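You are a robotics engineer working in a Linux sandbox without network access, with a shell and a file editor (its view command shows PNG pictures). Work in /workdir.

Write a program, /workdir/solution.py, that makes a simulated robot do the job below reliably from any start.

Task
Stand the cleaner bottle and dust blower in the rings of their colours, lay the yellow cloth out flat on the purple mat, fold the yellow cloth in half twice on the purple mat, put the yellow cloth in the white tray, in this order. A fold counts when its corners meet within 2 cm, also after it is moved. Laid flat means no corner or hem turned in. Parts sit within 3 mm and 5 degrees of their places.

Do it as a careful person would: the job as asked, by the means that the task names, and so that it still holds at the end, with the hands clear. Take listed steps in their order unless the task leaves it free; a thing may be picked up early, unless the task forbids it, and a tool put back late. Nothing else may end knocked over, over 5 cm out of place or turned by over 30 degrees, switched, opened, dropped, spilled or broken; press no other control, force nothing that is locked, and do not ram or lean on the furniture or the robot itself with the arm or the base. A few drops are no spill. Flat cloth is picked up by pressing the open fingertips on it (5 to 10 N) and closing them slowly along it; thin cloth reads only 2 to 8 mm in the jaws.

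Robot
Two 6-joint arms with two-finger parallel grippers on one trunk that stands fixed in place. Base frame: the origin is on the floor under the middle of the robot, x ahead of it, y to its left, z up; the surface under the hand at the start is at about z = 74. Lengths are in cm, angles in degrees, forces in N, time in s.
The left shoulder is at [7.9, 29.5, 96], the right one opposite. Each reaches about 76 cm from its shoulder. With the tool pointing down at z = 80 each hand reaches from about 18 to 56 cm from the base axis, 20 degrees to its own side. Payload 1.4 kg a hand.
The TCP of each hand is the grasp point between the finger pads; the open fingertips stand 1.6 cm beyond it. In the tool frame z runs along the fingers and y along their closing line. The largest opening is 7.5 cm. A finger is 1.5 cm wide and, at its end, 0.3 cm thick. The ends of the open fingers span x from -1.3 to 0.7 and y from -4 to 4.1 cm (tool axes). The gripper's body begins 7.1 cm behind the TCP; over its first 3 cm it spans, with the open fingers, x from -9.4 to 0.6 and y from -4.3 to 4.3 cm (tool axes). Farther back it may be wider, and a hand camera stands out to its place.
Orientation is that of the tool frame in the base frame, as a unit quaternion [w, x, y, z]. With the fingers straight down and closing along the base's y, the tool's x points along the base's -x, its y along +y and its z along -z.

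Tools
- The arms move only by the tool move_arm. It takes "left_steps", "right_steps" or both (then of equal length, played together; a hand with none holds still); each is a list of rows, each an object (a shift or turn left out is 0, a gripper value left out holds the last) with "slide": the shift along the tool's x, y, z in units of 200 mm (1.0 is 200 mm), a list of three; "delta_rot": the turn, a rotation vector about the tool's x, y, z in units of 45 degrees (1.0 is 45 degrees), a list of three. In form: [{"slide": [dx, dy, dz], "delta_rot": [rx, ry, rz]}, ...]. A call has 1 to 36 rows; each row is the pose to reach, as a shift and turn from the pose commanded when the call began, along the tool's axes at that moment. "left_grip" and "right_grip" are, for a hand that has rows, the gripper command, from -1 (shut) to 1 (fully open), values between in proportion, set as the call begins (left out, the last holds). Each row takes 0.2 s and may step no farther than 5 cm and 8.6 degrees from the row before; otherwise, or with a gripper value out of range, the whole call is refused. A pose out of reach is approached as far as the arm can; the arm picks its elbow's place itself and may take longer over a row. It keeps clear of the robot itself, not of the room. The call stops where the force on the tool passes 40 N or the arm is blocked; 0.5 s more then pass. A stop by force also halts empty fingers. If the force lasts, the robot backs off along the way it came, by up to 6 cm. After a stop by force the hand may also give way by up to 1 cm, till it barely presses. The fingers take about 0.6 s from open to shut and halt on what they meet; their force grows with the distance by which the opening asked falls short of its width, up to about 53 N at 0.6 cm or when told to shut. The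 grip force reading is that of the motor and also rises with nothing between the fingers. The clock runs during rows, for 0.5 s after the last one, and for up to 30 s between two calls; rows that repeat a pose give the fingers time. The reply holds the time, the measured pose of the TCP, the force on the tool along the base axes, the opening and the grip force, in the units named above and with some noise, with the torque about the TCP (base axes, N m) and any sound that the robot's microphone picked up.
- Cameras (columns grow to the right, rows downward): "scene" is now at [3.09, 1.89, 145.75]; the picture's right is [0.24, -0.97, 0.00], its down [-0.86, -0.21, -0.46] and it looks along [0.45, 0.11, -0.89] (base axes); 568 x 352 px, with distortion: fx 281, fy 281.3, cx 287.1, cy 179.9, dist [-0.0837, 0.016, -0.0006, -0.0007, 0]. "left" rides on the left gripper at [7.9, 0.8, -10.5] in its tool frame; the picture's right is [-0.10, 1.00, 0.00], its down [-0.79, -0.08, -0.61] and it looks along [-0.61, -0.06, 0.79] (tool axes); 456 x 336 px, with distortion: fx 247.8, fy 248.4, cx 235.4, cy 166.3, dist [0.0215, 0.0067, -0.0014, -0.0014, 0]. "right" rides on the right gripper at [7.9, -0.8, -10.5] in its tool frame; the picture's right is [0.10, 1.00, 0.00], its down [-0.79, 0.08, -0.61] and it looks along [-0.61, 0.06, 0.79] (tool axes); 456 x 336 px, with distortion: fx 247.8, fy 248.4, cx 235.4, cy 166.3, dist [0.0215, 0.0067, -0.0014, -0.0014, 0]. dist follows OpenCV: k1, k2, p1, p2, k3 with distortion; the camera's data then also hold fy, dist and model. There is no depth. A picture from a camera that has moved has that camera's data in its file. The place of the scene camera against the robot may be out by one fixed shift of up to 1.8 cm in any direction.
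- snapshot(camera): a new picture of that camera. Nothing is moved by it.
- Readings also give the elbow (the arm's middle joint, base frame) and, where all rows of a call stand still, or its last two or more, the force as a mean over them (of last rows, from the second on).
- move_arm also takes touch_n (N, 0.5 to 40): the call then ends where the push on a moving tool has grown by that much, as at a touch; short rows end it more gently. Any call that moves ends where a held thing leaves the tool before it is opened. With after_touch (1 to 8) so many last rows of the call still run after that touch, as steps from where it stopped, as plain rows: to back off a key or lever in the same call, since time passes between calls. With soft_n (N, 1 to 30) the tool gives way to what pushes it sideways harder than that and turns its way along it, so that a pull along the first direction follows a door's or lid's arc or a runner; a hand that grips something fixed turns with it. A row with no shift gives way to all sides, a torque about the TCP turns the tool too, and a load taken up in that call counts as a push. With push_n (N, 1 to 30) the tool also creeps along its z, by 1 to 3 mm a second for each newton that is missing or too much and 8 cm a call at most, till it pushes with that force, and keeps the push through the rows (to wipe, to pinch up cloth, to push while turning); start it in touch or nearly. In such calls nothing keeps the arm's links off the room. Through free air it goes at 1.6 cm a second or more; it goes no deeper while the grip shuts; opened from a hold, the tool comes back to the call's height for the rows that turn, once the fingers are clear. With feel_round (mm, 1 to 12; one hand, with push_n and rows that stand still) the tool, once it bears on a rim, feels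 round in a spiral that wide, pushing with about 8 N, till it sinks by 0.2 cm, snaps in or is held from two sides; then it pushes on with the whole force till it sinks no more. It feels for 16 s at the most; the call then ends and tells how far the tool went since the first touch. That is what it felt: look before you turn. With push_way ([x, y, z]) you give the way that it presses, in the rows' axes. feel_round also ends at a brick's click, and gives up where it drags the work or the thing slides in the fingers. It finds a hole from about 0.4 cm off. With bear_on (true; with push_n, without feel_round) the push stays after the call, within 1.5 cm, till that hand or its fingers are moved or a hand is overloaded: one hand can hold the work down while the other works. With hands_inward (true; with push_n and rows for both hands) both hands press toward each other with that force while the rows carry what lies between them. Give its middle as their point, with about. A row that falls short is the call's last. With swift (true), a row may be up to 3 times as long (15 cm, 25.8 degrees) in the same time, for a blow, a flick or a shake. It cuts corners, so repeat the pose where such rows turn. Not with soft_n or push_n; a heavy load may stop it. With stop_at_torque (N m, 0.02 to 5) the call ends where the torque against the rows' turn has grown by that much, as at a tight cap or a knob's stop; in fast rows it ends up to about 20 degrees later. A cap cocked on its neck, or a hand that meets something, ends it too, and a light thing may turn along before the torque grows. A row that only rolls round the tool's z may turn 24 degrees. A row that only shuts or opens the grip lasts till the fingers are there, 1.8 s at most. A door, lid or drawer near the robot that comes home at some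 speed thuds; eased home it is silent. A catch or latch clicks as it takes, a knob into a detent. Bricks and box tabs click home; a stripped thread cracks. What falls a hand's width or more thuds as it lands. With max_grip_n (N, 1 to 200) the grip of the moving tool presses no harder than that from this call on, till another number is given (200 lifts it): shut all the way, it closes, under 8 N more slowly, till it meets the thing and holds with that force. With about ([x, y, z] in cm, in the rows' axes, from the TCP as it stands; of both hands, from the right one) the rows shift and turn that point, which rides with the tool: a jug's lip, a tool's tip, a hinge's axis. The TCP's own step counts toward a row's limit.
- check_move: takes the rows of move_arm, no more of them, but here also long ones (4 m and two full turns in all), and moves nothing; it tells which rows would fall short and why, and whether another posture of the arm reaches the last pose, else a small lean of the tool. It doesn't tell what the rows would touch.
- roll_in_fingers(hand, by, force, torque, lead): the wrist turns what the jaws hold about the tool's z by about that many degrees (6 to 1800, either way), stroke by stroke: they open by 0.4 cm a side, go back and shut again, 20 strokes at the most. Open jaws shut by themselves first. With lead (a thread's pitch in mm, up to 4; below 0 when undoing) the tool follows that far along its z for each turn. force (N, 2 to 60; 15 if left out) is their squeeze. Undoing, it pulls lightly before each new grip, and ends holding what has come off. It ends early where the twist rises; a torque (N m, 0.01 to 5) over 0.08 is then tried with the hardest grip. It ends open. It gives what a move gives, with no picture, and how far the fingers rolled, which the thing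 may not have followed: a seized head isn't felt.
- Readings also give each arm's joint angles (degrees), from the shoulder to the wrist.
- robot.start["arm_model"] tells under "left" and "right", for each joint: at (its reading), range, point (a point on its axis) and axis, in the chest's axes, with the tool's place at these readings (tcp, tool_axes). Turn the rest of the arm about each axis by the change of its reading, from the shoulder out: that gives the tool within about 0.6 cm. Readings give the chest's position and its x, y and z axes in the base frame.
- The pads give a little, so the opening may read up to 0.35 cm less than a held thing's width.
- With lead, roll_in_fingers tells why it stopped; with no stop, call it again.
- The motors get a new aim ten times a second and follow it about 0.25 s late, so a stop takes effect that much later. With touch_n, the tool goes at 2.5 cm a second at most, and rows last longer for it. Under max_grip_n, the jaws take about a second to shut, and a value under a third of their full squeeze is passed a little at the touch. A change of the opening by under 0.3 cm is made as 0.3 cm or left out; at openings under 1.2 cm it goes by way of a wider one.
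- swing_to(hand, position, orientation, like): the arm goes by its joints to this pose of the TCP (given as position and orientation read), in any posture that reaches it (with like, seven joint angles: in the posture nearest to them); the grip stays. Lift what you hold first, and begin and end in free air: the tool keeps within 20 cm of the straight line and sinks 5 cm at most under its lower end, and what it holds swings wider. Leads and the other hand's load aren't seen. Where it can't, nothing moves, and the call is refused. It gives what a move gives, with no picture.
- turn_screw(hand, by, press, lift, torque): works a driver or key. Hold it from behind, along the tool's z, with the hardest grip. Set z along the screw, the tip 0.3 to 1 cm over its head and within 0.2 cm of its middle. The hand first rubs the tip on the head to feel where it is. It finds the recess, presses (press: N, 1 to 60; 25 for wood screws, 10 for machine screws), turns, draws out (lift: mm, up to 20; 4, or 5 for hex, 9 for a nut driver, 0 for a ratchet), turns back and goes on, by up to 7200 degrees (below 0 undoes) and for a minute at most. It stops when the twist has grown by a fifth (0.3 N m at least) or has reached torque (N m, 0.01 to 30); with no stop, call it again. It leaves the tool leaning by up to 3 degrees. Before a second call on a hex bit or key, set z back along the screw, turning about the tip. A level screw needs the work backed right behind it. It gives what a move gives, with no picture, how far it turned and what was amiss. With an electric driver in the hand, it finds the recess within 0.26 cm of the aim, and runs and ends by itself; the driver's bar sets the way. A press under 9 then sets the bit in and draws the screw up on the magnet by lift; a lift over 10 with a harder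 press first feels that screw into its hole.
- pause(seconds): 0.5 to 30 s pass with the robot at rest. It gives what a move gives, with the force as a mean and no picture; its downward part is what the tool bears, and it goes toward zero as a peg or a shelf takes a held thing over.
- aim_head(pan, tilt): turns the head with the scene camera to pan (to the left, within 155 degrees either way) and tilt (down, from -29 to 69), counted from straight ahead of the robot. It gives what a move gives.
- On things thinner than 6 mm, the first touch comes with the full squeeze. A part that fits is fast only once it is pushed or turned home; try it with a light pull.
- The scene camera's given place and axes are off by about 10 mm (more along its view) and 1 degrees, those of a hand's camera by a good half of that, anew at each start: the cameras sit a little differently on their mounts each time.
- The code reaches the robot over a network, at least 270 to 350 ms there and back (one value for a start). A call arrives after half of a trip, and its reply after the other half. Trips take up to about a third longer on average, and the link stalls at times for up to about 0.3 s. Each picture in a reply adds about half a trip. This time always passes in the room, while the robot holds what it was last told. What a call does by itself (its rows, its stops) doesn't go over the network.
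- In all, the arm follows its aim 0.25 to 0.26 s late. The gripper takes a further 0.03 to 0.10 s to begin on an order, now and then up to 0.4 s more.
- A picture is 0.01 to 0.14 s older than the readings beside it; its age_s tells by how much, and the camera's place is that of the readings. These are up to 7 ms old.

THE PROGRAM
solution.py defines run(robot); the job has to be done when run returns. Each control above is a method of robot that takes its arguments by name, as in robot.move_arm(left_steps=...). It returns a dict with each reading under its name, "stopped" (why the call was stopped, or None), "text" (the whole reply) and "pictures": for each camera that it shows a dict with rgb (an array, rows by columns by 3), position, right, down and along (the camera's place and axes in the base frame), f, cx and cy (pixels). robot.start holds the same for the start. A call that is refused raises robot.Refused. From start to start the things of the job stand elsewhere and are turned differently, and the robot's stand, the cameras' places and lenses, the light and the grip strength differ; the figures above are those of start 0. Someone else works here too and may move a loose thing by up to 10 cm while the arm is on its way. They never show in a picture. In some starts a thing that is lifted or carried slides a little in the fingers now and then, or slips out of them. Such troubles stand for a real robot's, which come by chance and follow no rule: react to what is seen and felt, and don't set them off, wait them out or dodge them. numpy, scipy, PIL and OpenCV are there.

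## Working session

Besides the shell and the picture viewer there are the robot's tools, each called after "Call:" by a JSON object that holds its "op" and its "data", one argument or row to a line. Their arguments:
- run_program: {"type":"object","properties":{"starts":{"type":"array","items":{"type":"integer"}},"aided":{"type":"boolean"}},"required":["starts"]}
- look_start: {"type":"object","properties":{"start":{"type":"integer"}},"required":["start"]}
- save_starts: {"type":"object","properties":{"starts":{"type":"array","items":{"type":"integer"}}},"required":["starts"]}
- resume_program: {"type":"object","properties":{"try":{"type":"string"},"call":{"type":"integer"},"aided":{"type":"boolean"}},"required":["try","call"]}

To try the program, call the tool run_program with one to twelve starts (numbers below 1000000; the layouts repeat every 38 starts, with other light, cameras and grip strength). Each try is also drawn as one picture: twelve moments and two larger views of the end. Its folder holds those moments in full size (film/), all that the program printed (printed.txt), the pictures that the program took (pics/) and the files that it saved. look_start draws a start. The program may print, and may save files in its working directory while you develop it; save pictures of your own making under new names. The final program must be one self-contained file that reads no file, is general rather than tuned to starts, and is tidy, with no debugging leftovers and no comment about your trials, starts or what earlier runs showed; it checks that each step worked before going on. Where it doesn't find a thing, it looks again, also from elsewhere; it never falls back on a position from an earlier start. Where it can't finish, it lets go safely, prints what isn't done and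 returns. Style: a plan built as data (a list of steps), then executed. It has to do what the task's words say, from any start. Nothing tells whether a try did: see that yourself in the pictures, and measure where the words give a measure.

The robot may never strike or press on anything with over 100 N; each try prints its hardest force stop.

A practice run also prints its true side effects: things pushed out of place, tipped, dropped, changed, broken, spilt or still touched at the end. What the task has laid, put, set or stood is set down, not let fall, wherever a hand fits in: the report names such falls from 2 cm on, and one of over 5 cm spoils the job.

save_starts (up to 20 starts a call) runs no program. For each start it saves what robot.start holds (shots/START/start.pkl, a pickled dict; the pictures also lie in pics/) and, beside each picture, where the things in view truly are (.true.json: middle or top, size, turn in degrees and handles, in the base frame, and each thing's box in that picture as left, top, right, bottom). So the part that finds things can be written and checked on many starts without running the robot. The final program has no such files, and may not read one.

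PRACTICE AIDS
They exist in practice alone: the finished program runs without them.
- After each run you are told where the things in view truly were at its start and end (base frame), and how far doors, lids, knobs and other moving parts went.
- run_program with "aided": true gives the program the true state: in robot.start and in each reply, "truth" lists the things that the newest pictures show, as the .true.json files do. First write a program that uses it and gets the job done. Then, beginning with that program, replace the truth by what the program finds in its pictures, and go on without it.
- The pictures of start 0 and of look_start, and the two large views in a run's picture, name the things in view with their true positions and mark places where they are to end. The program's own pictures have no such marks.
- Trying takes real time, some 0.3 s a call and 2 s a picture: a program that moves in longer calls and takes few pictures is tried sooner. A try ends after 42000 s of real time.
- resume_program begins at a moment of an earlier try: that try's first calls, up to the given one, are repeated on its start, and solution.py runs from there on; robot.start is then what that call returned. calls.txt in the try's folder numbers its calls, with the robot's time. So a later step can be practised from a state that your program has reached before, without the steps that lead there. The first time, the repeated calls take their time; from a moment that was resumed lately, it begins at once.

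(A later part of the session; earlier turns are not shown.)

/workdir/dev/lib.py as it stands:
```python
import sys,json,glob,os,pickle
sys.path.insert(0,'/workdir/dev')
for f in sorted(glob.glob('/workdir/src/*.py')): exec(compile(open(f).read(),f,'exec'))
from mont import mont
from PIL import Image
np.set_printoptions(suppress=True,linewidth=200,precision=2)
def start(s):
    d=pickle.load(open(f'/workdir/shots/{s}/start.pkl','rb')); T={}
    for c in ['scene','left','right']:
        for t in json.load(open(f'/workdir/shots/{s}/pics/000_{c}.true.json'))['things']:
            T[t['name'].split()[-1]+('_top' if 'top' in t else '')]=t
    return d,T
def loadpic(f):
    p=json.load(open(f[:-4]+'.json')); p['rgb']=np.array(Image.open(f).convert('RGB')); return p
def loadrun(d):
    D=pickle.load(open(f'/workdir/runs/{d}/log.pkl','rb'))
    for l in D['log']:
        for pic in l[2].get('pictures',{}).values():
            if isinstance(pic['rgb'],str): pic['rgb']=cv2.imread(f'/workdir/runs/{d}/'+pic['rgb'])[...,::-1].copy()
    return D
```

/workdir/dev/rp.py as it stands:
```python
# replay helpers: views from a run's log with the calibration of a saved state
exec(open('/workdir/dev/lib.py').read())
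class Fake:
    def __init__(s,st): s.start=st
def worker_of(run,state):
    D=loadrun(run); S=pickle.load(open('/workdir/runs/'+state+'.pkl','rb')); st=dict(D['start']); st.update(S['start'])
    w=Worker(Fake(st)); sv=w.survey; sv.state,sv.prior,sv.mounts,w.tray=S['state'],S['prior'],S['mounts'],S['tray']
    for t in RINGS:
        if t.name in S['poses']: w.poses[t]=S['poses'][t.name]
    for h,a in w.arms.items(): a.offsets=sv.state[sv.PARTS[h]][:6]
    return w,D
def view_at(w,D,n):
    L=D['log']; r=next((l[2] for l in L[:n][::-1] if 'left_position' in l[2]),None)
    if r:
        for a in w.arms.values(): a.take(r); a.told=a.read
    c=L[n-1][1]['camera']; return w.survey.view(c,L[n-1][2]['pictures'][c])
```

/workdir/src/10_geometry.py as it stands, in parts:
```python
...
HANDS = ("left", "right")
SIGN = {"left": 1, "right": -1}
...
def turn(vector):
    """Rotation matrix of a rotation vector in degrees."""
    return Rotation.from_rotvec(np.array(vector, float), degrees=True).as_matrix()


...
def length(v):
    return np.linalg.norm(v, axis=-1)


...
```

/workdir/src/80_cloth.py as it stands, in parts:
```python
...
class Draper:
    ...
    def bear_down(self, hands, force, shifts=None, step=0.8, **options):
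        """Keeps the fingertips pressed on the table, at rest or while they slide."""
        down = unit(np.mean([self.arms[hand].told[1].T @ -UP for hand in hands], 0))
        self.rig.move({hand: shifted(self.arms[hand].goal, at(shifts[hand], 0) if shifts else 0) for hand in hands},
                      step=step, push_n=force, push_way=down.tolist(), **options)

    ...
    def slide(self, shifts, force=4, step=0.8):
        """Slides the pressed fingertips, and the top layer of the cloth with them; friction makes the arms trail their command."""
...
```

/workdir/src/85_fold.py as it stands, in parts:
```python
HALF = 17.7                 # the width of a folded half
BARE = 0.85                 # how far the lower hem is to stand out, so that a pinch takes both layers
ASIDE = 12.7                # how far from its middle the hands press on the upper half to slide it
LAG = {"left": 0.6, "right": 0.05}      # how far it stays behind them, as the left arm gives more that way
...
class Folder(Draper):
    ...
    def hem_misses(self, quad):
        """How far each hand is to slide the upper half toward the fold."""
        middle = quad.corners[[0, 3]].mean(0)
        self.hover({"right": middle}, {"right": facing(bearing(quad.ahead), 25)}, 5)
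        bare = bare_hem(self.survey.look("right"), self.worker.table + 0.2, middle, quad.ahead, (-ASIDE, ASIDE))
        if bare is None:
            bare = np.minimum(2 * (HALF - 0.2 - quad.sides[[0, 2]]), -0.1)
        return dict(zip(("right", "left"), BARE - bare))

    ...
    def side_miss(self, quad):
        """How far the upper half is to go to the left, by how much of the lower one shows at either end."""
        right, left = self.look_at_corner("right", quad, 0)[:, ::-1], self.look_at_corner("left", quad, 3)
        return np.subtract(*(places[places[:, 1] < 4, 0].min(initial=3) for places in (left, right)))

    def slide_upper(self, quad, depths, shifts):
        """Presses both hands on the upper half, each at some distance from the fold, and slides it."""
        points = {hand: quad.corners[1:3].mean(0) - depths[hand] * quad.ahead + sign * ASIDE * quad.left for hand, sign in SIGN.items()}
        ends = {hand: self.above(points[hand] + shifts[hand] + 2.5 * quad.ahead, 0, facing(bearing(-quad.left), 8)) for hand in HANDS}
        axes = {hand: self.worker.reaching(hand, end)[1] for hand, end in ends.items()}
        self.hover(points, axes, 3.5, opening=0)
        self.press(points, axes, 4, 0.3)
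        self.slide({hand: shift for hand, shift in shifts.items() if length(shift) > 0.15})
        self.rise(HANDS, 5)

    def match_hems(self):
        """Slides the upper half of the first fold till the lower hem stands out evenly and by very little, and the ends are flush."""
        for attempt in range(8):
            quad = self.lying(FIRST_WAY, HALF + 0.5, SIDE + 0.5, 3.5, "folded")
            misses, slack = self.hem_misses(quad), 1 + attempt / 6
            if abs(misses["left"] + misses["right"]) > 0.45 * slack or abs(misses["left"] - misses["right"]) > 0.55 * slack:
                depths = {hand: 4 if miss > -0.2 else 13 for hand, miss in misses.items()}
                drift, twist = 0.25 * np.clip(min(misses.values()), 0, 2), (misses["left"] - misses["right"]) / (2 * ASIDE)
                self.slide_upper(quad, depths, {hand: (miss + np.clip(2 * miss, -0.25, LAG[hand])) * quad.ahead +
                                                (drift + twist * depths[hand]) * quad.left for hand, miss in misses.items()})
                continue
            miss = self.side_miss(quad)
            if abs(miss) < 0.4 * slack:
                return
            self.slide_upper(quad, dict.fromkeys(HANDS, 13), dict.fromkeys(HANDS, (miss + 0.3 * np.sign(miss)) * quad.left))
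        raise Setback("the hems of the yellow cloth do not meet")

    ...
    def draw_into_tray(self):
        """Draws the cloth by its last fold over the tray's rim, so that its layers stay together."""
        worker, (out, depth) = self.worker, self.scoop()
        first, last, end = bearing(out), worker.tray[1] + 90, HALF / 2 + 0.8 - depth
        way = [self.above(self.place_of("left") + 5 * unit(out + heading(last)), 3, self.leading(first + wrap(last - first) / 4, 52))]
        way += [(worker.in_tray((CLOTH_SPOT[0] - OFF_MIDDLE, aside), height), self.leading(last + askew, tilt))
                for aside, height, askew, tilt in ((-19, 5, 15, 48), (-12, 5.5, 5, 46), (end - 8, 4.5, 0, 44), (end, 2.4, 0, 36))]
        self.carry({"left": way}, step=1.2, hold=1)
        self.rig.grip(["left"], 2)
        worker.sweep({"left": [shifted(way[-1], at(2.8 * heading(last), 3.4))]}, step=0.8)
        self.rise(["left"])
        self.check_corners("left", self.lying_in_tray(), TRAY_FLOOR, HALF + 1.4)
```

```bash
cd /workdir && cat src/60_job.py; cat dev/mock.py; cat dev/tv.py
```

```text
# ---------------------------------------------------------------- the job

# Poses for the survey: distance from the arm's base, bearing from the mat's middle, height, turn, lean.
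LOOKS = [(30, 0, 27, 0, 15), (33, -16, 22, 60, 10), (40, 0, 29, 35, 35), (41, 8, 21, 75, 5), (50, 0, 22, 0, 30),
         (41, -8, 21, -75, 5), (40, 0, 29, -35, 35), (33, 16, 22, -60, 10), (26, 0, 21, 0, -8)]

PLATE = np.array([17.5, 42.0, 88.0])            # how far the robot's own plate reaches ahead, aside and up
# How far a way rises over its higher end and swerves to its left; None leaves that to the joints.
DETOURS = [(None, 0), (0, 0), (4, 0), (None, 5), (None, -5), (0, 7), (0, -7), (0, None), (8, 0), (0, 13), (0, -13), (12, 0), (6, 10), (6, -10)]
ARMS_APART = 3.5                                # the robot keeps its arms this far from each other


def box_distance(beyond):
    """Distance from a box, given how far points lie beyond its faces."""
    return length(np.maximum(beyond, 0)) + np.minimum(beyond.max(-1), 0)


class Worker:
    """Moves and looks that every step of the job needs."""

    def __init__(self, robot):
        self.rig = Rig(robot)
        self.arms = self.rig.arms
        self.survey = Survey(self.rig)
        self.poses = {}         # where the bottle and the blower were last seen
        self.tray = None        # its middle and turn

    @property
    def table(self):
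        return self.survey.table

    def parked(self, hand):
        way = self.survey.mat_yaw + (42 if hand == "left" else -12)
        return at(self.arms[hand].linkage.base + 19 * heading(way), self.table + 26), facing(way, 7)

    def is_parked(self, hand):
        return length(self.arms[hand].pose[0] - self.parked(hand)[0]) < 3.5

    def park(self, *hands):
        """Gets hands out of the way; where one has crossed to the other's side, the farther one goes first."""
        hands = sorted(hands or HANDS, key=lambda hand: -self.arms[hand].pose[0][0])
        crossed = any(SIGN[hand] * self.arms[hand].pose[0][1] < -5 for hand in hands)
        for group in [hands] * (not crossed) + [[hand] for hand in hands] * 2:
            ways = {hand: self.route(hand, self.parked(hand)) for hand in group if not self.is_parked(hand)}
            if ways:
                self.rig.move(ways, opening=JAWS)

    def in_tray(self, spot, height=TRAY_FLOOR):
        return at(self.tray[0] + turn([0, 0, self.tray[1]])[:2, :2] @ spot, self.table + height)

    def free_space(self, points, ignore):
        """Distance of each point from all on and round the table that a hand must not hit."""
        height = points[:, 2] - self.table
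        x, y = self.survey.to_mat(points).T
        gaps = [MAT[0] / 2 - x, y + 52,
                box_distance(np.c_[points[:, 0], np.abs(points[:, 1]), points[:, 2]] - PLATE)]
        gaps += [box_distance(np.c_[length(points[:, :2] - arm.linkage.base) - 7, points[:, 2] - 104]) for arm in self.arms.values()]
        if self.tray:
            x, y = ((points[:, :2] - self.tray[0]) @ turn([0, 0, self.tray[1]])[:2, :2]).T
            rim = box_distance(np.abs(np.c_[x, y]) - TRAY / 2)
            walls = np.minimum(np.abs(rim), np.maximum(np.abs(x - 8.6), rim))
            gaps.append(box_distance(np.c_[walls - 0.3, height - TRAY_RIM - 0.8]))
        for thing, (base, frame) in self.poses.items():
            if thing is not ignore:
                local = (points - base) @ frame
                gaps.append(box_distance(np.c_[length(local[:, :2]) - thing.radius, local[:, 2] - thing.height, -local[:, 2]]))
        return np.min(gaps, 0)

    def margin(self, hand, poses, ignore=None, load=None):
        """The least room, in cm, that the hand and the joints have at these poses; a load is a thing and its hold."""
        balls = [hand_balls()]
        if load:
            ignore, (base, frame) = load
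            balls.append([(*(base + frame[:, 2] * level), ignore.radius) for level in np.arange(1.5, ignore.height - 1, 2.5)])
        balls = np.vstack(balls)
        points = np.vstack([position + balls[:, :3] @ axes.T for position, axes in poses])
        may_touch = np.tile(balls[:, 2] > -3, len(poses))
        gaps = np.minimum(self.free_space(points, ignore), points[:, 2] - self.table + 2.5 * may_touch)
        arm, neighbour = self.arms[hand], self.arms[other(hand)]
        beside = neighbour.balls(neighbour.goal)
        return min((gaps - np.tile(balls[:, 3], len(poses))).min(),
                   *(min(arm.slack(pose) / 4, room_between(arm.balls(pose), beside) - ARMS_APART) for pose in poses))

    def route(self, hand, goal, load=None):
        """Way points to a pose: straight if that is clear, else over or round what stands in the way."""
        arm = self.arms[hand]
        start = arm.goal
        joints = [arm.linkage.inverse(*pose) for pose in (start, goal)]
        side = at(unit(left_of(goal[0][:2] - start[0][:2])), 0)
        enough = min(2.5, self.margin(hand, [start, goal], load=load) - 0.1)
        tried = []
        for rise, aside in DETOURS:
            way = []
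            for share in (0.12, 0.3, 0.5, 0.7, 0.88):
                position, axes = arm.linkage.forward(joints[0] + (joints[1] - joints[0]) * share)
                if aside is not None:
                    position = between(start, goal, share)[0] + side * aside * math.sin(math.pi * share) ** 0.5
                if rise is not None:
                    position[2] = max(start[0][2], goal[0][2]) + rise
                way.append((position, axes))
            way.append(goal)
            tried.append((self.margin(hand, [row[0] for row in in_steps([start], zip(way), 3, 20)], load=load), way))
            if tried[-1][0] >= enough:
                return way
        return max(tried, key=lambda entry: entry[0])[1]

    def travel(self, hand, goal, load=None, **options):
        return self.rig.move({hand: self.route(hand, goal, load)}, **options)

    def tips(self, hand):
        """Where the fingertips of a hand were last sent, with the tool's axes."""
        position, axes = self.arms[hand].goal
        return position + TIP * axes[:, 2], axes

    def reaching(self, hand, tips):
        """The tool's pose for given fingertips, pitched outward and turned back as far as the arm's reach and wrist demand."""
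        arm = self.arms[hand]
        hinge = at(heading(arm.bearing_to(tips[0]) - 90), 0)
        tried = []
        for pitch in range(95):
            axes = turn(hinge * pitch) @ tips[1]
            roll = arm.linkage.inverse(tips[0] - TIP * axes[:, 2], axes)[5] - arm.offsets[5]
            axes = axes @ turn(UP * arm.linkage.sign * (np.clip(roll, *(arm.linkage.limits[5] + [7.5, -7.5])) - roll))
            pose = tips[0] - TIP * axes[:, 2], axes
            tried.append((arm.slack(pose), pose))
            if tried[-1][0] > 7:
                break
        return max(tried, key=lambda entry: entry[0])[1]

    def sweep(self, ways, step=2.2, **options):
        """Moves the fingertips of the hands through their way points at an even pace."""
        rows = in_steps([self.tips(hand) for hand in ways], zip(*ways.values()), step, 6)
        ways = {hand: [self.reaching(hand, tips) for tips in way] for hand, way in zip(ways, zip(*rows))}
        return self.rig.move(ways, step=4.5, **options)

    def find_mat(self):
        view = self.survey.view("scene", self.rig.robot.start["pictures"]["scene"])
        for pan in (None, 0, -40, 40):
            if pan is not None:
                self.rig.call("aim_head", pan=pan, tilt=58)
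                view = self.survey.look("scene")
            if self.survey.find_mat(view):
                return
        raise Trouble("the purple mat is not in sight")

    def calibrate(self):
        survey = self.survey
        self.find_mat()
        self.park()
        self.rig.call("aim_head", pan=bearing(survey.from_mat([0, 3])), tilt=60)
        view = survey.look("scene")
        survey.find_mat(view)
        survey.add(view)
        for hand, arm in self.arms.items():
            views = []
            for reach, swing, height, twist, lean in LOOKS:
                way = arm.bearing_to(survey.mat_middle) + swing
                pose = at(arm.linkage.base + reach * heading(way), self.table + height), facing(way + twist, lean)
                if arm.slack(pose) > 2:
                    self.rig.move({hand: pose}, hold=1)
                    views.append(survey.look(hand))
                    survey.add(views[-1])
            survey.add_fingers(views)
            self.park(hand)
        if survey.solve() > 1.5:
            raise Trouble("the cameras do not agree on the mat's place")

    def overview(self):
        """A picture of the bench with both arms out of the way."""
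        self.park()
        return self.survey.look("scene")

    def locate_tray(self, view):
        near = self.tray or (self.survey.from_mat([-14, 36]), self.survey.mat_yaw)
        score, middle, yaw = find_tray(view, self.table, *near)
        if score > 0.09:
            self.tray = middle, yaw
        return score > 0.09
# kinematic stand-in for the robot with a painted cloth: finds crashes and tight spots in the cloth steps
exec(open('/workdir/dev/lib.py').read())
class Mock:
    class Refused(Exception): pass
    def __init__(s,n):
        s.start,s.T=start(n); s.pose={h:Arm(h,s.start).read for h in HANDS}; s.gap={h:7.5 for h in HANDS}; s.t=0; s.poly=None
        s.mount={}
        for h in HANDS:
            v=View(s.start['pictures'][h]); s.mount[h]=((v.position-s.pose[h][0])@s.pose[h][1], s.pose[h][1].T@v.axes)
    def reply(s):
        r={'stopped':None,'t':s.t}
        for h in HANDS:
            x,y,z,w=Rotation.from_matrix(s.pose[h][1]).as_quat(); r.update({h+'_position':s.pose[h][0],h+'_orientation':[w,x,y,z],h+'_finger_gap':s.gap[h],h+'_ft_force':[0,0,0]})
        return r
    def move_arm(s,**k):
        w=s.w; rows={}
        for h in HANDS:
            if h+'_steps' in k:
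                p,a=w.arms[h].told; rows[h]=[(p+a@np.array(r.get('slide',[0,0,0]))*20,a@turn(np.array(r.get('delta_rot',[0,0,0]))*45)) for r in k[h+'_steps']]
                if h+'_grip' in k: s.gap[h]=max(.25,(k[h+'_grip']+1)*3.75)
        n=len(next(iter(rows.values()))); s.t+=n*.2+.9
        import sys; f=sys._getframe(1); names=[]
        while f: names.append(f.f_code.co_name); f=f.f_back
        name='<'.join(x for x in names if x not in('call','move','sweep','carry','<module>','travel','run_all'))
        worst={}
        for i in range(n):
            for h in rows: s.pose[h]=rows[h][i]
            room=room_between(*[w.arms[h].balls(s.pose[h]) for h in HANDS]); worst['room']=min(worst.get('room',(99,)),(room-4,i))
            for h in rows:
                b=hand_balls(s.gap[h]); pts=s.pose[h][0]+b[:,:3]@s.pose[h][1].T
                worst[h+' free']=min(worst.get(h+' free',(99,)),((w.free_space(pts,None)-b[:,3]).min()-1,i))
                worst[h+' table']=min(worst.get(h+' table',(99,)),((pts[:,2]-74-b[:,3])[b[:,2]<-3].min(),i))
                worst[h+' slack']=min(worst.get(h+' slack',(99,)),(w.arms[h].slack(s.pose[h])/4-.5,i))
        bad={k:'%.1f@%d/%d'%(v[0],v[1],n) for k,v in worst.items() if v[0]<0}
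        if bad: print('    ',name,bad)
        if 'push_n' in k:
            for h in rows: p,a=s.pose[h]; s.pose[h]=at(p,74-TIP*a[2,2]+abs(a[2,1])*(s.gap[h]/2+.3)),a
        return s.reply()
    def aim_head(s,**k): return s.reply()
    def snapshot(s,camera):
        pic=dict(s.start['pictures'][camera])
        if camera in HANDS:
            p,a=s.pose[camera]; pos,ax=p+a@s.mount[camera][0],a@s.mount[camera][1]
        else: pos=np.array(pic['position']); ax=turn([0,0,bearing(s.w.survey.from_mat([0,3]))])@turn([0,60,0])@np.array([[0,0,1],[-1,0,0],[0,-1,0.]])
        pic.update(position=pos,right=ax[:,0],down=ax[:,1],along=ax[:,2]); v=View(pic)
        im=np.zeros(pic['rgb'].shape,np.uint8); im[:]=(100,60,170)
        P=s.poly() if callable(s.poly) else s.poly
        P=np.vstack([np.linspace(a,b,30) for a,b in zip(P,np.roll(P,-1,0))]); P=at(P,74.2); P=P[(P-pos)@ax[:,2]>3]
        cv2.fillPoly(im,[np.round(v.project(P)*8).astype(np.int32)],(200,160,20),cv2.LINE_AA,3); pic['rgb']=im
        return dict(s.reply(),pictures={camera:pic})
def run_all(n):
    r=Mock(n); w=r.w=Worker(r); T=r.T; yaw=-45 if n==14 else 0
    w.survey.state[33:36]=*T['mat_top']['top'][:2],yaw
    tr=T.get('tray') or T.get('tray_top'); w.tray=(np.array((tr.get('centre') or tr['top'])[:2]),yaw); w.locate_tray=lambda v:True
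    for t in RINGS: w.poses[t]=w.in_tray(RING_SPOTS[t]),np.eye(3)
    print('start',n,'mat',w.survey.mat_middle,'tray',w.survey.to_mat(w.tray[0]))
    for h in HANDS: r.pose[h]=w.parked(h); w.arms[h].take(r.reply()); w.arms[h].told=w.arms[h].read
    d=Spreader(w); f=Folder(w); r.poly=np.array([[30,-10],[40,-10],[40,0],[30,0.]]); d.survey_bench()
    print('   reach',d.within_reach(),[round(float(length(d.spot(45,g*SIDE/2)-w.arms[h].linkage.base))) for h,g in SIGN.items()])
    box=lambda x0,x1,y0,y1: np.array([d.spot(*p) for p in ((x0,y0),(x1,y0),(x1,y1),(x0,y1))])
    def step(name,fn):
        try: t=r.t; fn(); print('  ',name,'ok %.0fs'%(r.t-t))
        except Setback as e: print('  ',name,'SETBACK',e); d.put_down(); f.put_down()
    def hook(obj,name,poly):
        old=getattr(obj,name)
        def g(*a,**k): x=old(*a,**k); r.poly=poly; return x
        setattr(obj,name,g)
    def rect(c,way,dp,wd): return np.array([c+x*dp/2*heading(yaw+way)+y*wd/2*heading(yaw+way+90) for x,y in ((-1,-1),(1,-1),(1,1),(-1,1))])
    if 'S' in MODE:
        r.poly=np.array([w.survey.from_mat(p) for p in ((-20,-42),(-3,-40),(0,-28),(-18,-26))])
        hook(d,'trail',lambda:np.array([d.place_of('right')+x*unit(d.spot(38,14)-d.place_of('right') if n!=28 else heading(130))+y*left_of(heading(90 if n!=28 else 130)) for x,y in ((-3,0),(30,-10),(46,0),(30,10))]) if not hasattr(d,'_k') else d._k)
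        old_trail=d.trail
        def trail():
            old_trail(); r.poly=r.poly()
        d.trail=trail
        shapes=[rect(d.spot(45,0),-10,33,35),np.array([d.spot(*p) for p in ((30,-12),(63,-17),(60,12),(45,14))])]; old_rough=d.lay_roughly
        def rough(): old_rough(); r.poly=shapes.pop() if len(shapes)>1 else shapes[0]
        d.lay_roughly=rough; hook(d,'lay',rect(d.spot(45,0),0,26,35))
        step('open_out',lambda:d.open_out(d.survey_bench(),0))
        for rot in (0,-25):
            for way in (-1,1):
                r.poly=rect(d.spot(45,0),rot,35,35)
                step('lay %d %d'%(rot,way),lambda:d.lay_by_hem(d.survey_bench(),[-way]*3) or print('   no hem'))
    if 'M' in MODE:
        r.poly=rect(d.spot(45,0),0,35,35)
        for name,places in (('stretch',(NEAR,FAR,LEFT,RIGHT)),('smooth',range(4))):
            for place in places: step('%s %s'%(name,place),lambda:getattr(d,name)(Quad(d.survey_bench(),0),place) or print('   not reached'))
    if 'F' in MODE:
        r.poly=rect(d.spot(45,0),0,35.4,35.4); print('   flat',d.is_flat(d.survey_bench()))
        old=f.fold
        def fold(ahead,end,way,ru,tilt):
            old(ahead,end,way,ru,tilt); r.poly=rect(end-7.6*way,bearing(way)-yaw,17.7,35.4 if tilt==0 else 17.7)
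        f.fold=fold; hm=f.hem_misses; answers=[0,0,-1,1]; sm=f.side_miss; sa=[0,1]; f.side_miss=lambda q:(print('   side',sm(q)),sa.pop())[1]
        def misses(*a): hm(*a); return dict.fromkeys(HANDS,answers.pop())
        f.hem_misses=misses; eo=Sheet.edge_offset; Sheet.edge_offset=lambda s,p,i,r,*a: 1 if r==5 else eo(s,p,i,r,*a)
        step('fold1',f.fold_once); step('fold2',f.fold_twice)
        hook(f,'scoop',rect(w.in_tray(CLOTH_SPOT)[:2],0,17.7,17.7)); step('tray',f.draw_into_tray)
    if 'T' in MODE:
        r.poly=rect(w.in_tray(CLOTH_SPOT)[:2],0,17.7,17.7); step('fetch',lambda:d.open_out(d.survey_bench(),0))
    w.park()
MODE=sys.argv[1]
for n in sys.argv[2:]: run_all(int(n))
# usage: tv.py [xscale] [ccols] run[:n,n] ... [tags]: rectified top views (scene) and hand pictures
exec(open('/workdir/dev/rp.py').read())
scale=1;cols=6;MARK=False;W=24;runs=[];filt=[];K=6.5
for a in sys.argv[1:]:
    if a[0]=='x' and a[1] in '.0123': scale=float(a[1:])
    elif a[0]=='c' and a[1:].isdigit(): cols=int(a[1:])
    elif a=='mark': MARK=True
    elif a[0]=='w' and a[1:].isdigit(): W=int(a[1:])
    elif '_start' in a: runs.append(a)
    else: filt.append(a)
ims=[];labs=[]
for spec in runs:
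    run,_,ns=spec.partition(':'); p=f'/workdir/runs/{run}/state.txt'
    w,D=worker_of(run,open(p).read() if os.path.exists(p) else run+'/stood'); L=D['log']
    for tag,n in D['extra']:
        c=L[n-1][1]['camera']
        if ns:
            if str(n) not in ns.split(','): continue
        elif filt and not any((f==tag+':'+c or f==tag or (f.endswith('*') and tag.startswith(f[:-1])) or f==':'+c) for f in filt): continue
        v=view_at(w,D,n); N=int(48*K*scale)
        if c=='scene':
            R=turn([0,0,w.survey.mat_yaw])[:2,:2]; u=np.linspace(W,-W,N); g=np.stack(np.meshgrid(u,u,indexing='ij'),-1)@R.T+R@[46.5,0]+[0,0]
            yl=np.argwhere(v.colour('yellow'))[:,::-1]; P=v.on_plane(yl,w.table)[:,:2]; P=P[(np.abs(w.survey.to_mat(P))<[35,50]).all(1)]
            if len(P)>100: g=g-R@[46.5,0]+np.round((np.percentile(P,1,0)+np.percentile(P,99,0))/2)
            im=cv2.remap(v.rgb,v.project(at(g,w.table+.2)).astype(np.float32),None,cv2.INTER_CUBIC)
            T=L[n-1][2].get('truth',[]); cl=next((t for t in T if 'cloth' in t['name']),None); tm=next((t for l in [D['start']]+[x[2] for x in L] for t in l.get('truth',[]) if 'mat' in t['name'] and 'top' in t),None)
            if MARK and cl:
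                for C in np.array(cl['own_corners']):
                    p=at(C[:2]-tm['top'][:2]+w.survey.mat_middle,C[2]-74+w.table); xy=v.on_plane(v.project(p[None]),w.table+.2)[0,:2]; r,cc=(W-(xy-g.mean((0,1)))@R)/(2*W)*N
                    cv2.circle(im,(int(cc),int(r)),4,(255,0,0) if C[2]>74.25 else (0,0,255),1)
        else: im=cv2.resize(np.ascontiguousarray(v.rgb[::-1,::-1][:,60:396]),(N,N),interpolation=cv2.INTER_AREA)
        im=np.clip(im*(215/max(np.percentile(im[...,0],95),60)),0,255).astype(np.uint8)
        ims.append(im); labs.append(f'{run.replace("_start"," s")} {n} {tag}')
mont(ims,'/workdir/view/a.png',cols,1,labs)
```

```bash
cd /workdir && python - <<'E'
import re
p='src/85_fold.py'; s=open(p).read()
s=s.replace('''BARE = 0.85                 # how far the lower hem is to stand out, so that a pinch takes both layers
''','''BARE = 0.8                  # how far the lower hem is to stand out, so that a pinch takes both layers
SPARE = 0.6                 # how far the upper half is turned to the left, since that end falls short in the second fold
''')
s=s.replace('''        return dict(zip(("right", "left"), BARE - bare))''','''        return dict(zip(("right", "left"), BARE + SPARE / HALF * np.array([-ASIDE, ASIDE]) - bare))''')
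s=s.replace('''        return np.subtract(*(places[places[:, 1] < 4, 0].min(initial=3) for places in (left, right)))''','''        return SPARE + np.subtract(*(places[places[:, 1] < 4, 0].min(initial=3) for places in (left, right)))''')
s=s.replace('''        self.slide({hand: shift for hand, shift in shifts.items() if length(shift) > 0.15})
''','''        self.slide({hand: shift for hand, shift in shifts.items() if length(shift) > 0.15})
        self.bear_down(HANDS, 4, {hand: 1.2 * sign * quad.left for hand, sign in SIGN.items()}, 0.4, hold=1)
''')
s=s.replace('''            if abs(miss) < 0.4 * slack:''','''            if abs(miss) < 0.45 * slack:''')
s=s.replace("TRAY_FLOOR, HALF + 1.4)","TRAY_FLOOR, HALF + 1.7)")
open(p,'w').write(s)
E
sed -n '/^def bare_hem/,/^def upper/p' src/50_sheet.py >/dev/null; grep -E "misses|side miss|>> strip|slide " runs/150_start{0,11,19,20,9,4,13}/dbg.txt | grep -B1 -A3 -E "misses" | cut -c10-150 | head -150
```

```text
start0/dbg.txt:[246] >> strip L [-0.41  0.18] R [-0.74  0.42] lens T 35.5 B 35.7 z [0.3 0.1 0.7 0.1]
start0/dbg.txt:[248]    misses L 1.43 R 1.36
start0/dbg.txt:[254]    slide right [55. -4.] by [0.6 1.3] left [35. 12.] by [1.  1.8]
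start0/dbg.txt:[261] >> strip L [-0.14  0.01] R [0.65 0.17] lens T 35.5 B 35.6 z [0.3 0.1 0.9 0.1]
start0/dbg.txt:[263]    misses L 0.80 R 0.15
start0/dbg.txt:[269]    slide right [55. -4.] by [0.  0.2] left [36. 13.] by [0.8 1.1]
start0/dbg.txt:[276] >> strip L [0. 0.] R [0.64 0.19] lens T 35.5 B 35.7 z [0.3 0.1 0.8 0.1]
start0/dbg.txt:[278]    misses L 0.80 R 0.15
start0/dbg.txt:[284]    slide right [55. -4.] by [0.  0.2] left [36. 14.] by [0.9 1.1]
start0/dbg.txt:[291] >> strip L [ 0.07 -0.07] R [0.71 0.15] lens T 35.5 B 35.7 z [0.3 0.1 0.8 0.1]
start0/dbg.txt:[293]    misses L 0.80 R 0.15
start0/dbg.txt:[299]    slide right [55. -3.] by [0.  0.2] left [37. 15.] by [0.9 1.1]
start0/dbg.txt:[306] >> strip L [0.77 0.23] R [0.56 0.44] lens T 35.4 B 35.6 z [0.3 0.2 0.8 0.1]
start0/dbg.txt:[308]    misses L 0.15 R 0.05
start0/dbg.txt:[312]    side miss -0.10
start0/dbg.txt:[314] >> strip L [0.77 0.23] R [0.56 0.44] lens T 35.4 B 35.6 z [0.3 0.2 0.8 0.1]
start0/dbg.txt:[337]    slide right [38. -2.] by [0.4 0.4]

start0/dbg.txt:[640] >> strip L [0.54 1.66] R [-0.61  2.52] lens T 34.0 B 34.9 z [0.1 0.1 2.  0.7]
start0/dbg.txt:[642]    misses L 0.55 R 0.40
start0/dbg.txt:[648]    slide right [54. -4.] by [0.2 0.4] left [35. 13.] by [0.7 0.9]
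start0/dbg.txt:[655] >> strip L [0.83 1.79] R [-0.47  2.51] lens T 34.1 B 34.8 z [0.1 0.1 2.  0.7]
start0/dbg.txt:[657]    misses L 0.10 R 0.65
start0/dbg.txt:[663]    slide right [54. -4.] by [0.5 0.5] left [35. 13.] by [0.3 0.2]
start0/dbg.txt:[669] >> strip L [0.75 1.72] R [0.16 2.4 ] lens T 34.1 B 34.7 z [0.1 0.1 2.  0.7]
start0/dbg.txt:[671]    misses L 0.00 R 0.50
start0/dbg.txt:[675]    side miss -1.65
start0/dbg.txt:[682]    slide left [30.  6.] by [ 1.4 -1.3] right [ 48. -11.] by [ 1.4 -1.3]
start0/dbg.txt:[690] >> strip L [-0.09 -0.35] R [0.62 0.81] lens T 33.5 B 34.6 z [1.4 0.3 2.  0.6]
start0/dbg.txt:[692]    misses L 0.10 R 0.40
start0/dbg.txt:[696]    side miss -0.20
start0/dbg.txt:[698] >> strip L [-0.09 -0.35] R [0.62 0.81] lens T 33.5 B 34.6 z [1.4 0.3 2.  0.6]
start0/dbg.txt:[721]    slide right [38. -4.] by [0.4 0.5]

start11/dbg.txt:[241] >> strip L [-1.06  0.04] R [-1.13  0.12] lens T 35.4 B 35.5 z [0.4 0.1 0.9 0.1]
start11/dbg.txt:[243]    misses L 2.16 R 1.67
start11/dbg.txt:[250]    slide right [58.  1.] by [0.7 1.6] left [38. 17.] by [1.4 2.4]
start11/dbg.txt:[257] >> strip L [-0.59 -0.54] R [ 0.97 -0.33] lens T 35.3 B 35.5 z [0.6 0.1 0.9 0.1]
start11/dbg.txt:[259]    misses L 0.75 R -0.10
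start11/dbg.txt:[266]    slide right [59.  1.] by [-0.3 -0.1] left [40. 18.] by [0.8 1.1]
start11/dbg.txt:[278] >> strip L [-0.08 -0.35] R [ 1.05 -0.25] lens T 35.4 B 35.5 z [0.6 0.1 0.9 0.1]
start11/dbg.txt:[280]    misses L 0.65 R -0.55
start11/dbg.txt:[287]    slide right [52. -6.] by [-1.  -0.2] left [40. 19.] by [0.7 1. ]
start11/dbg.txt:[297] >> strip L [ 0.77 -0.1 ] R [0.16 0.56] lens T 34.8 B 35.5 z [0.6 0.1 0.9 0.1]
start11/dbg.txt:[299]    misses L -0.45 R 0.25
start11/dbg.txt:[303]    side miss -0.05
start11/dbg.txt:[305] >> strip L [ 0.77 -0.1 ] R [0.16 0.56] lens T 34.8 B 35.5 z [0.6 0.1 0.9 0.1]
start11/dbg.txt:[357]    slide left [37.  8.] by [ 2.7 -2. ]

start19/dbg.txt:[319] >> strip L [-0.54 -0.93] R [0.75 1.47] lens T 33.4 B 35.8 z [0.1 0.1 0.4 0.3]
start19/dbg.txt:[321]    misses L 1.37 R 1.58
start19/dbg.txt:[328]    slide right [55. -4.] by [0.8 1.5] left [36. 12.] by [1.  1.7]
start19/dbg.txt:[335] >> strip L [-0.2  -1.33] R [2.37 1.05] lens T 33.4 B 35.7 z [0.2 0.1 0.3 0.4]
start19/dbg.txt:[337]    misses L 0.30 R 0.15
start19/dbg.txt:[341]    side miss 0.65
start19/dbg.txt:[348]    slide left [30.  6.] by [-0.7  0.6] right [ 50. -10.] by [-0.7  0.6]
start19/dbg.txt:[357] >> strip L [ 0.01 -0.64] R [2.68 1.31] lens T 33.7 B 35.6 z [0.3 0.1 0.3 0.5]
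start19/dbg.txt:[359]    misses L 0.40 R 0.05
start19/dbg.txt:[363]    side miss 0.00
start19/dbg.txt:[365] >> strip L [ 0.01 -0.64] R [2.68 1.31] lens T 33.7 B 35.6 z [0.3 0.1 0.3 0.5]
start19/dbg.txt:[388]    slide right [39. -3.] by [0.4 0.5]

start20/dbg.txt:[263] >> strip L [-0.62 -0.5 ] R [-1.   -0.04] lens T 34.9 B 35.4 z [0.1 0.2 0.1 0.1]
start20/dbg.txt:[265]    misses L 1.21 R 1.33
start20/dbg.txt:[272]    slide right [55.  0.] by [0.7 1.2] left [35. 16.] by [0.9 1.6]
start20/dbg.txt:[279] >> strip L [ 0.32 -1.03] R [ 0.61 -0.27] lens T 34.6 B 35.4 z [0.3 0.2 0.2 0.1]
start20/dbg.txt:[281]    misses L 0.40 R -0.10
start20/dbg.txt:[285]    side miss 0.20
start20/dbg.txt:[287] >> strip L [ 0.32 -1.03] R [ 0.61 -0.27] lens T 34.6 B 35.4 z [0.3 0.2 0.2 0.1]
start20/dbg.txt:[466]    slide left [42. 16.] by [-0.   0.5] right [ 43. -14.] by [ 0.1 -3. ]

start20/dbg.txt:[529] >> strip L [-1.03  0.32] R [-0.52  1.9 ] lens T 33.8 B 35.4 z [0.6 0.3 2.2 0.3]
start20/dbg.txt:[531]    misses L 1.50 R 1.77
start20/dbg.txt:[537]    slide right [55.  0.] by [0.9 1.6] left [35. 16.] by [1.1 1.8]
start20/dbg.txt:[544] >> strip L [-0.16 -0.27] R [1.26 1.6 ] lens T 33.8 B 35.6 z [0.9 0.8 2.2 0.4]
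start20/dbg.txt:[546]    misses L 0.60 R 0.30
start20/dbg.txt:[553]    slide right [56.  1.] by [0.1 0.3] left [36. 17.] by [0.7 1. ]
start20/dbg.txt:[560] >> strip L [ 0.56 -0.05] R [1.36 1.8 ] lens T 33.8 B 35.6 z [0.6 0.6 2.2 0.4]
start20/dbg.txt:[562]    misses L 0.15 R 0.10
start20/dbg.txt:[566]    side miss -0.40
start20/dbg.txt:[568] >> strip L [ 0.56 -0.05] R [1.36 1.8 ] lens T 33.8 B 35.6 z [0.6 0.6 2.2 0.4]
start20/dbg.txt:[611]    slide left [36.  9.] by [ 2.6 -2.1]

start9/dbg.txt:[270] >> strip L [-0.06 -0.7 ] R [-0.06  0.08] lens T 34.8 B 35.6 z [1.4 0.1 0.9 0.3]
start9/dbg.txt:[272]    misses L 1.96 R 1.08
start9/dbg.txt:[279]    slide right [55. -0.] by [0.4 1.1] left [36. 16.] by [1.3 2.2]
start9/dbg.txt:[286] >> strip L [ 0.66 -0.75] R [ 0.07 -0.08] lens T 34.8 B 35.5 z [1.4 0.1 0.9 0.4]
start9/dbg.txt:[288]    misses L 0.55 R 0.55
start9/dbg.txt:[295]    slide right [56.  1.] by [0.3 0.5] left [36. 18.] by [0.7 1. ]
start9/dbg.txt:[302] >> strip L [ 1.21 -0.93] R [ 0.84 -0.2 ] lens T 34.8 B 35.5 z [1.4 0.1 1.  0.4]
start9/dbg.txt:[304]    misses L -0.20 R -0.10
start9/dbg.txt:[308]    side miss 0.40
start9/dbg.txt:[310] >> strip L [ 1.21 -0.93] R [ 0.84 -0.2 ] lens T 34.8 B 35.5 z [1.4 0.1 1.  0.4]
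start9/dbg.txt:[351]    slide right [40.  2.] by [0.4 0.5]

start9/dbg.txt:[534] >> strip L [-0.94  0.65] R [-0.59  0.55] lens T 34.8 B 34.6 z [1.  0.7 0.1 0.5]
start9/dbg.txt:[536]    misses L 1.41 R 1.53
start9/dbg.txt:[543]    slide right [55.  0.] by [0.8 1.4] left [35. 16.] by [1.  1.8]
start9/dbg.txt:[550] >> strip L [-0.83  0.33] R [1.07 0.15] lens T 34.4 B 34.2 z [1.7 1.7 0.4 0.5]
start9/dbg.txt:[552]    misses L 0.35 R -0.05
start9/dbg.txt:[556]    side miss 0.60
start9/dbg.txt:[563]    slide left [30. 10.] by [-0.7  0.6] right [50. -6.] by [-0.7  0.6]
start9/dbg.txt:[572] >> strip L [-0.17  0.65] R [1.17 0.49] lens T 34.6 B 34.4 z [0.8 0.4 0.4 0.5]
start9/dbg.txt:[574]    misses L 0.45 R -0.10
start9/dbg.txt:[578]    side miss -0.10
start9/dbg.txt:[580] >> strip L [-0.17  0.65] R [1.17 0.49] lens T 34.6 B 34.4 z [0.8 0.4 0.4 0.5]
start9/dbg.txt:[623]    slide left [36.  9.] by [ 2.6 -2. ]

start4/dbg.txt:[241] >> strip L [-0.85  0.99] R [0.18 1.48] lens T 34.5 B 35.0 z [0.1 0.1 0.3 0.1]
start4/dbg.txt:[243]    misses L 1.77 R 1.29
start4/dbg.txt:[249]    slide right [54. -3.] by [0.6 1.3] left [34. 13.] by [1.3 2. ]
start4/dbg.txt:[256] >> strip L [0.79 1.08] R [1.18 1.54] lens T 34.5 B 35.0 z [0.1 0.4 0.5 0.1]
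start4/dbg.txt:[258]    misses L 0.00 R 0.10
start4/dbg.txt:[262]    side miss -0.60
start4/dbg.txt:[269]    slide left [29.  7.] by [ 0.7 -0.6] right [ 48. -10.] by [ 0.7 -0.6]
start4/dbg.txt:[277] >> strip L [0.54 0.6 ] R [1.31 1.39] lens T 34.2 B 35.0 z [0.2 0.3 0.5 0.1]
start4/dbg.txt:[279]    misses L 0.15 R -0.05
start4/dbg.txt:[283]    side miss -0.25
start4/dbg.txt:[285] >> strip L [0.54 0.6 ] R [1.31 1.39] lens T 34.2 B 35.0 z [0.2 0.3 0.5 0.1]
start4/dbg.txt:[581]    slide left [47. 17.] by [ 1.1 -5.5] right [ 54. -15.] by [ 0.9 -4.5]

start13/dbg.txt:[467] >> strip L [-0.55 -1.28] R [-0.32 -0.74] lens T 35.0 B 35.5 z [1.3 0.7 0.1 0.3]
start13/dbg.txt:[469]    misses L 0.35 R 0.50
start13/dbg.txt:[475]    slide right [56. -4.] by [0.3 0.5] left [35. 11.] by [0.5 0.8]
start13/dbg.txt:[483] >> strip L [ 0.06 -1.08] R [-0.24 -0.68] lens T 35.0 B 35.4 z [1.  0.8 0.1 0.2]
start13/dbg.txt:[485]    misses L 0.85 R 0.05
start13/dbg.txt:[491]    slide right [56. -4.] by [-0.   0.2] left [35. 12.] by [0.8 1.2]
start13/dbg.txt:[498] >> strip L [ 1.1 -0.8] R [-0.26 -0.32] lens T 35.0 B 35.4 z [0.7 0.8 0.2 0.1]
start13/dbg.txt:[500]    misses L 0.00 R 0.15
start13/dbg.txt:[504]    side miss 0.85
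start13/dbg.txt:[510]    slide left [30.  5.] by [-0.9  0.7] right [ 50. -11.] by [-0.9  0.7]
start13/dbg.txt:[519] >> strip L [ 1.28 -0.04] R [-0.18  0.24] lens T 34.8 B 35.1 z [0.8 0.9 0.1 0.1]
start13/dbg.txt:[521]    misses L 0.10 R 0.20
start13/dbg.txt:[525]    side miss -0.05
start13/dbg.txt:[527] >> strip L [ 1.28 -0.04] R [-0.18  0.24] lens T 34.8 B 35.1 z [0.8 0.9 0.1 0.1]
```

```bash
cd /workdir && cat > dev/g6.py <<'E'
exec(open('/workdir/dev/rp.py').read())
run=sys.argv[1]; w,D=worker_of(run,run+'/stood'); L=D['log']
A=turn([0,0,50])
for spec in sys.argv[2:]:
    a,b=map(int,spec.split('-')); P0={}
    for n in range(a,b+1):
        name,kw,r,_=L[n-1]; t=''
        for h in HANDS:
            p=np.array(r[h+'_position']); P0.setdefault(h,p)
            t+=' %s%s d %s z %.2f F %s'%(h[0],'*' if h+'_steps' in kw else ' ',((p-P0[h])@A)[:2].round(2),p[2],(np.array(r[h+'_ft_force'])@A).round(0))
        print(n,name[:4],kw.get('push_n'),t)
    print()
E
python dev/g6.py 150_start0 252-259 267-274 282-289 297-304; python dev/tv.py x1.1 c4 w24 mark 150_start0:246,261,276,291,306 150_start11:241,257,278
```

```text
252 move None  l* d [0. 0.] z 76.47 F [-0.  0.  1.] r* d [0. 0.] z 77.67 F [-0. -0.  2.]
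253 move 4  l* d [-0.14  0.05] z 75.92 F [0. 1. 2.] r* d [ 0.07 -0.01] z 76.72 F [-4.  1.  2.]
254 move 4  l* d [-0.11  0.07] z 75.75 F [ 1. -0.  7.] r* d [ 0.19 -0.06] z 76.56 F [-7.  2.  6.]
255 move 4  l* d [0.9  0.26] z 75.75 F [-3.  1.  6.] r* d [1.54 0.13] z 76.61 F [-7.  1.  5.]
256 move 4  l* d [1.68 0.34] z 75.76 F [-2.  1.  6.] r  d [1.55 0.14] z 76.61 F [-6.  1.  5.]
257 move 4  l* d [1.93 0.36] z 75.76 F [-2. -1.  5.] r  d [1.55 0.14] z 76.61 F [-5.  2.  6.]
258 move 4  l* d [1.8  0.31] z 75.78 F [-2.  0.  6.] r* d [1.56 0.13] z 76.61 F [-6.  2.  5.]
259 move None  l* d [1.92 0.49] z 80.32 F [-1.  2. -1.] r* d [1.51 0.08] z 81.00 F [-2.  0. -1.]

267 move None  l* d [0. 0.] z 76.43 F [-0. -1.  1.] r* d [0. 0.] z 77.75 F [-3. -0.  1.]
268 move 4  l* d [-0.04  0.  ] z 75.87 F [0. 0. 1.] r* d [ 0.17 -0.04] z 76.80 F [-2.  1.  1.]
269 move 4  l* d [-0.04  0.  ] z 75.76 F [ 0. -1.  6.] r* d [ 0.18 -0.04] z 76.56 F [-5.  2.  6.]
270 move 4  l* d [0.41 0.11] z 75.74 F [-4.  2.  6.] r* d [0.37 0.12] z 76.55 F [-7.  3.  6.]
271 move 4  l* d [1.06 0.16] z 75.79 F [-4.  1.  7.] r  d [0.37 0.12] z 76.55 F [-6.  2.  7.]
272 move 4  l* d [1.48 0.13] z 75.79 F [-3.  2.  4.] r  d [0.38 0.11] z 76.55 F [-6.  2.  6.]
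273 move 4  l* d [1.38 0.11] z 75.77 F [-0. -3.  8.] r* d [0.39 0.12] z 76.55 F [-5.  2.  6.]
274 move None  l* d [1.51 0.08] z 80.39 F [-1. -0. -1.] r* d [0.36 0.17] z 80.85 F [ 1. -0. -1.]

282 move None  l* d [0. 0.] z 76.51 F [-0.  2.  1.] r* d [0. 0.] z 77.64 F [ 1. -0.  0.]
283 move 4  l* d [-0.1   0.04] z 75.86 F [0. 2. 2.] r* d [ 0.13 -0.01] z 76.69 F [-6.  2.  1.]
284 move 4  l* d [-0.12  0.04] z 75.76 F [1. 2. 6.] r* d [ 0.19 -0.04] z 76.55 F [-5.  2.  6.]
285 move 4  l* d [0.3  0.15] z 75.73 F [-4.  0.  8.] r* d [0.37 0.17] z 76.56 F [-7.  2.  5.]
286 move 4  l* d [1.12 0.14] z 75.74 F [-4.  3.  7.] r  d [0.37 0.17] z 76.56 F [-7.  1.  6.]
287 move 4  l* d [1.37 0.16] z 75.78 F [-3.  1.  5.] r  d [0.38 0.17] z 76.56 F [-6.  1.  5.]
288 move 4  l* d [1.24 0.11] z 75.76 F [-0. -1.  7.] r* d [0.38 0.17] z 76.56 F [-6.  1.  6.]
289 move None  l* d [1.38 0.01] z 80.48 F [ 1.  1. -2.] r* d [0.34 0.13] z 80.84 F [-1.  1. -2.]

297 move None  l* d [0. 0.] z 76.45 F [0. 0. 2.] r* d [0. 0.] z 77.73 F [1. 0. 1.]
298 move 4  l* d [-0.08  0.04] z 75.81 F [-0. -0.  2.] r* d [0.07 0.02] z 76.74 F [-4.  3.  1.]
299 move 4  l* d [-0.1   0.04] z 75.76 F [ 1. -0.  7.] r* d [0.16 0.01] z 76.57 F [-7.  1.  6.]
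300 move 4  l* d [0.49 0.12] z 75.74 F [-5.  1.  6.] r* d [0.42 0.13] z 76.56 F [-6.  2.  5.]
301 move 4  l* d [0.93 0.1 ] z 75.74 F [-5.  2.  7.] r  d [0.42 0.12] z 76.56 F [-6.  1.  5.]
302 move 4  l* d [1.48 0.08] z 75.74 F [-4.  1.  6.] r  d [0.42 0.12] z 76.56 F [-6.  1.  5.]
303 move 4  l* d [1.34 0.05] z 75.76 F [ 0. -2.  8.] r* d [0.43 0.13] z 76.56 F [-5.  2.  5.]
304 move None  l* d [1.32 0.1 ] z 80.35 F [-0. -0. -1.] r* d [0.44 0.11] z 80.93 F [ 2. -1. -1.]
```

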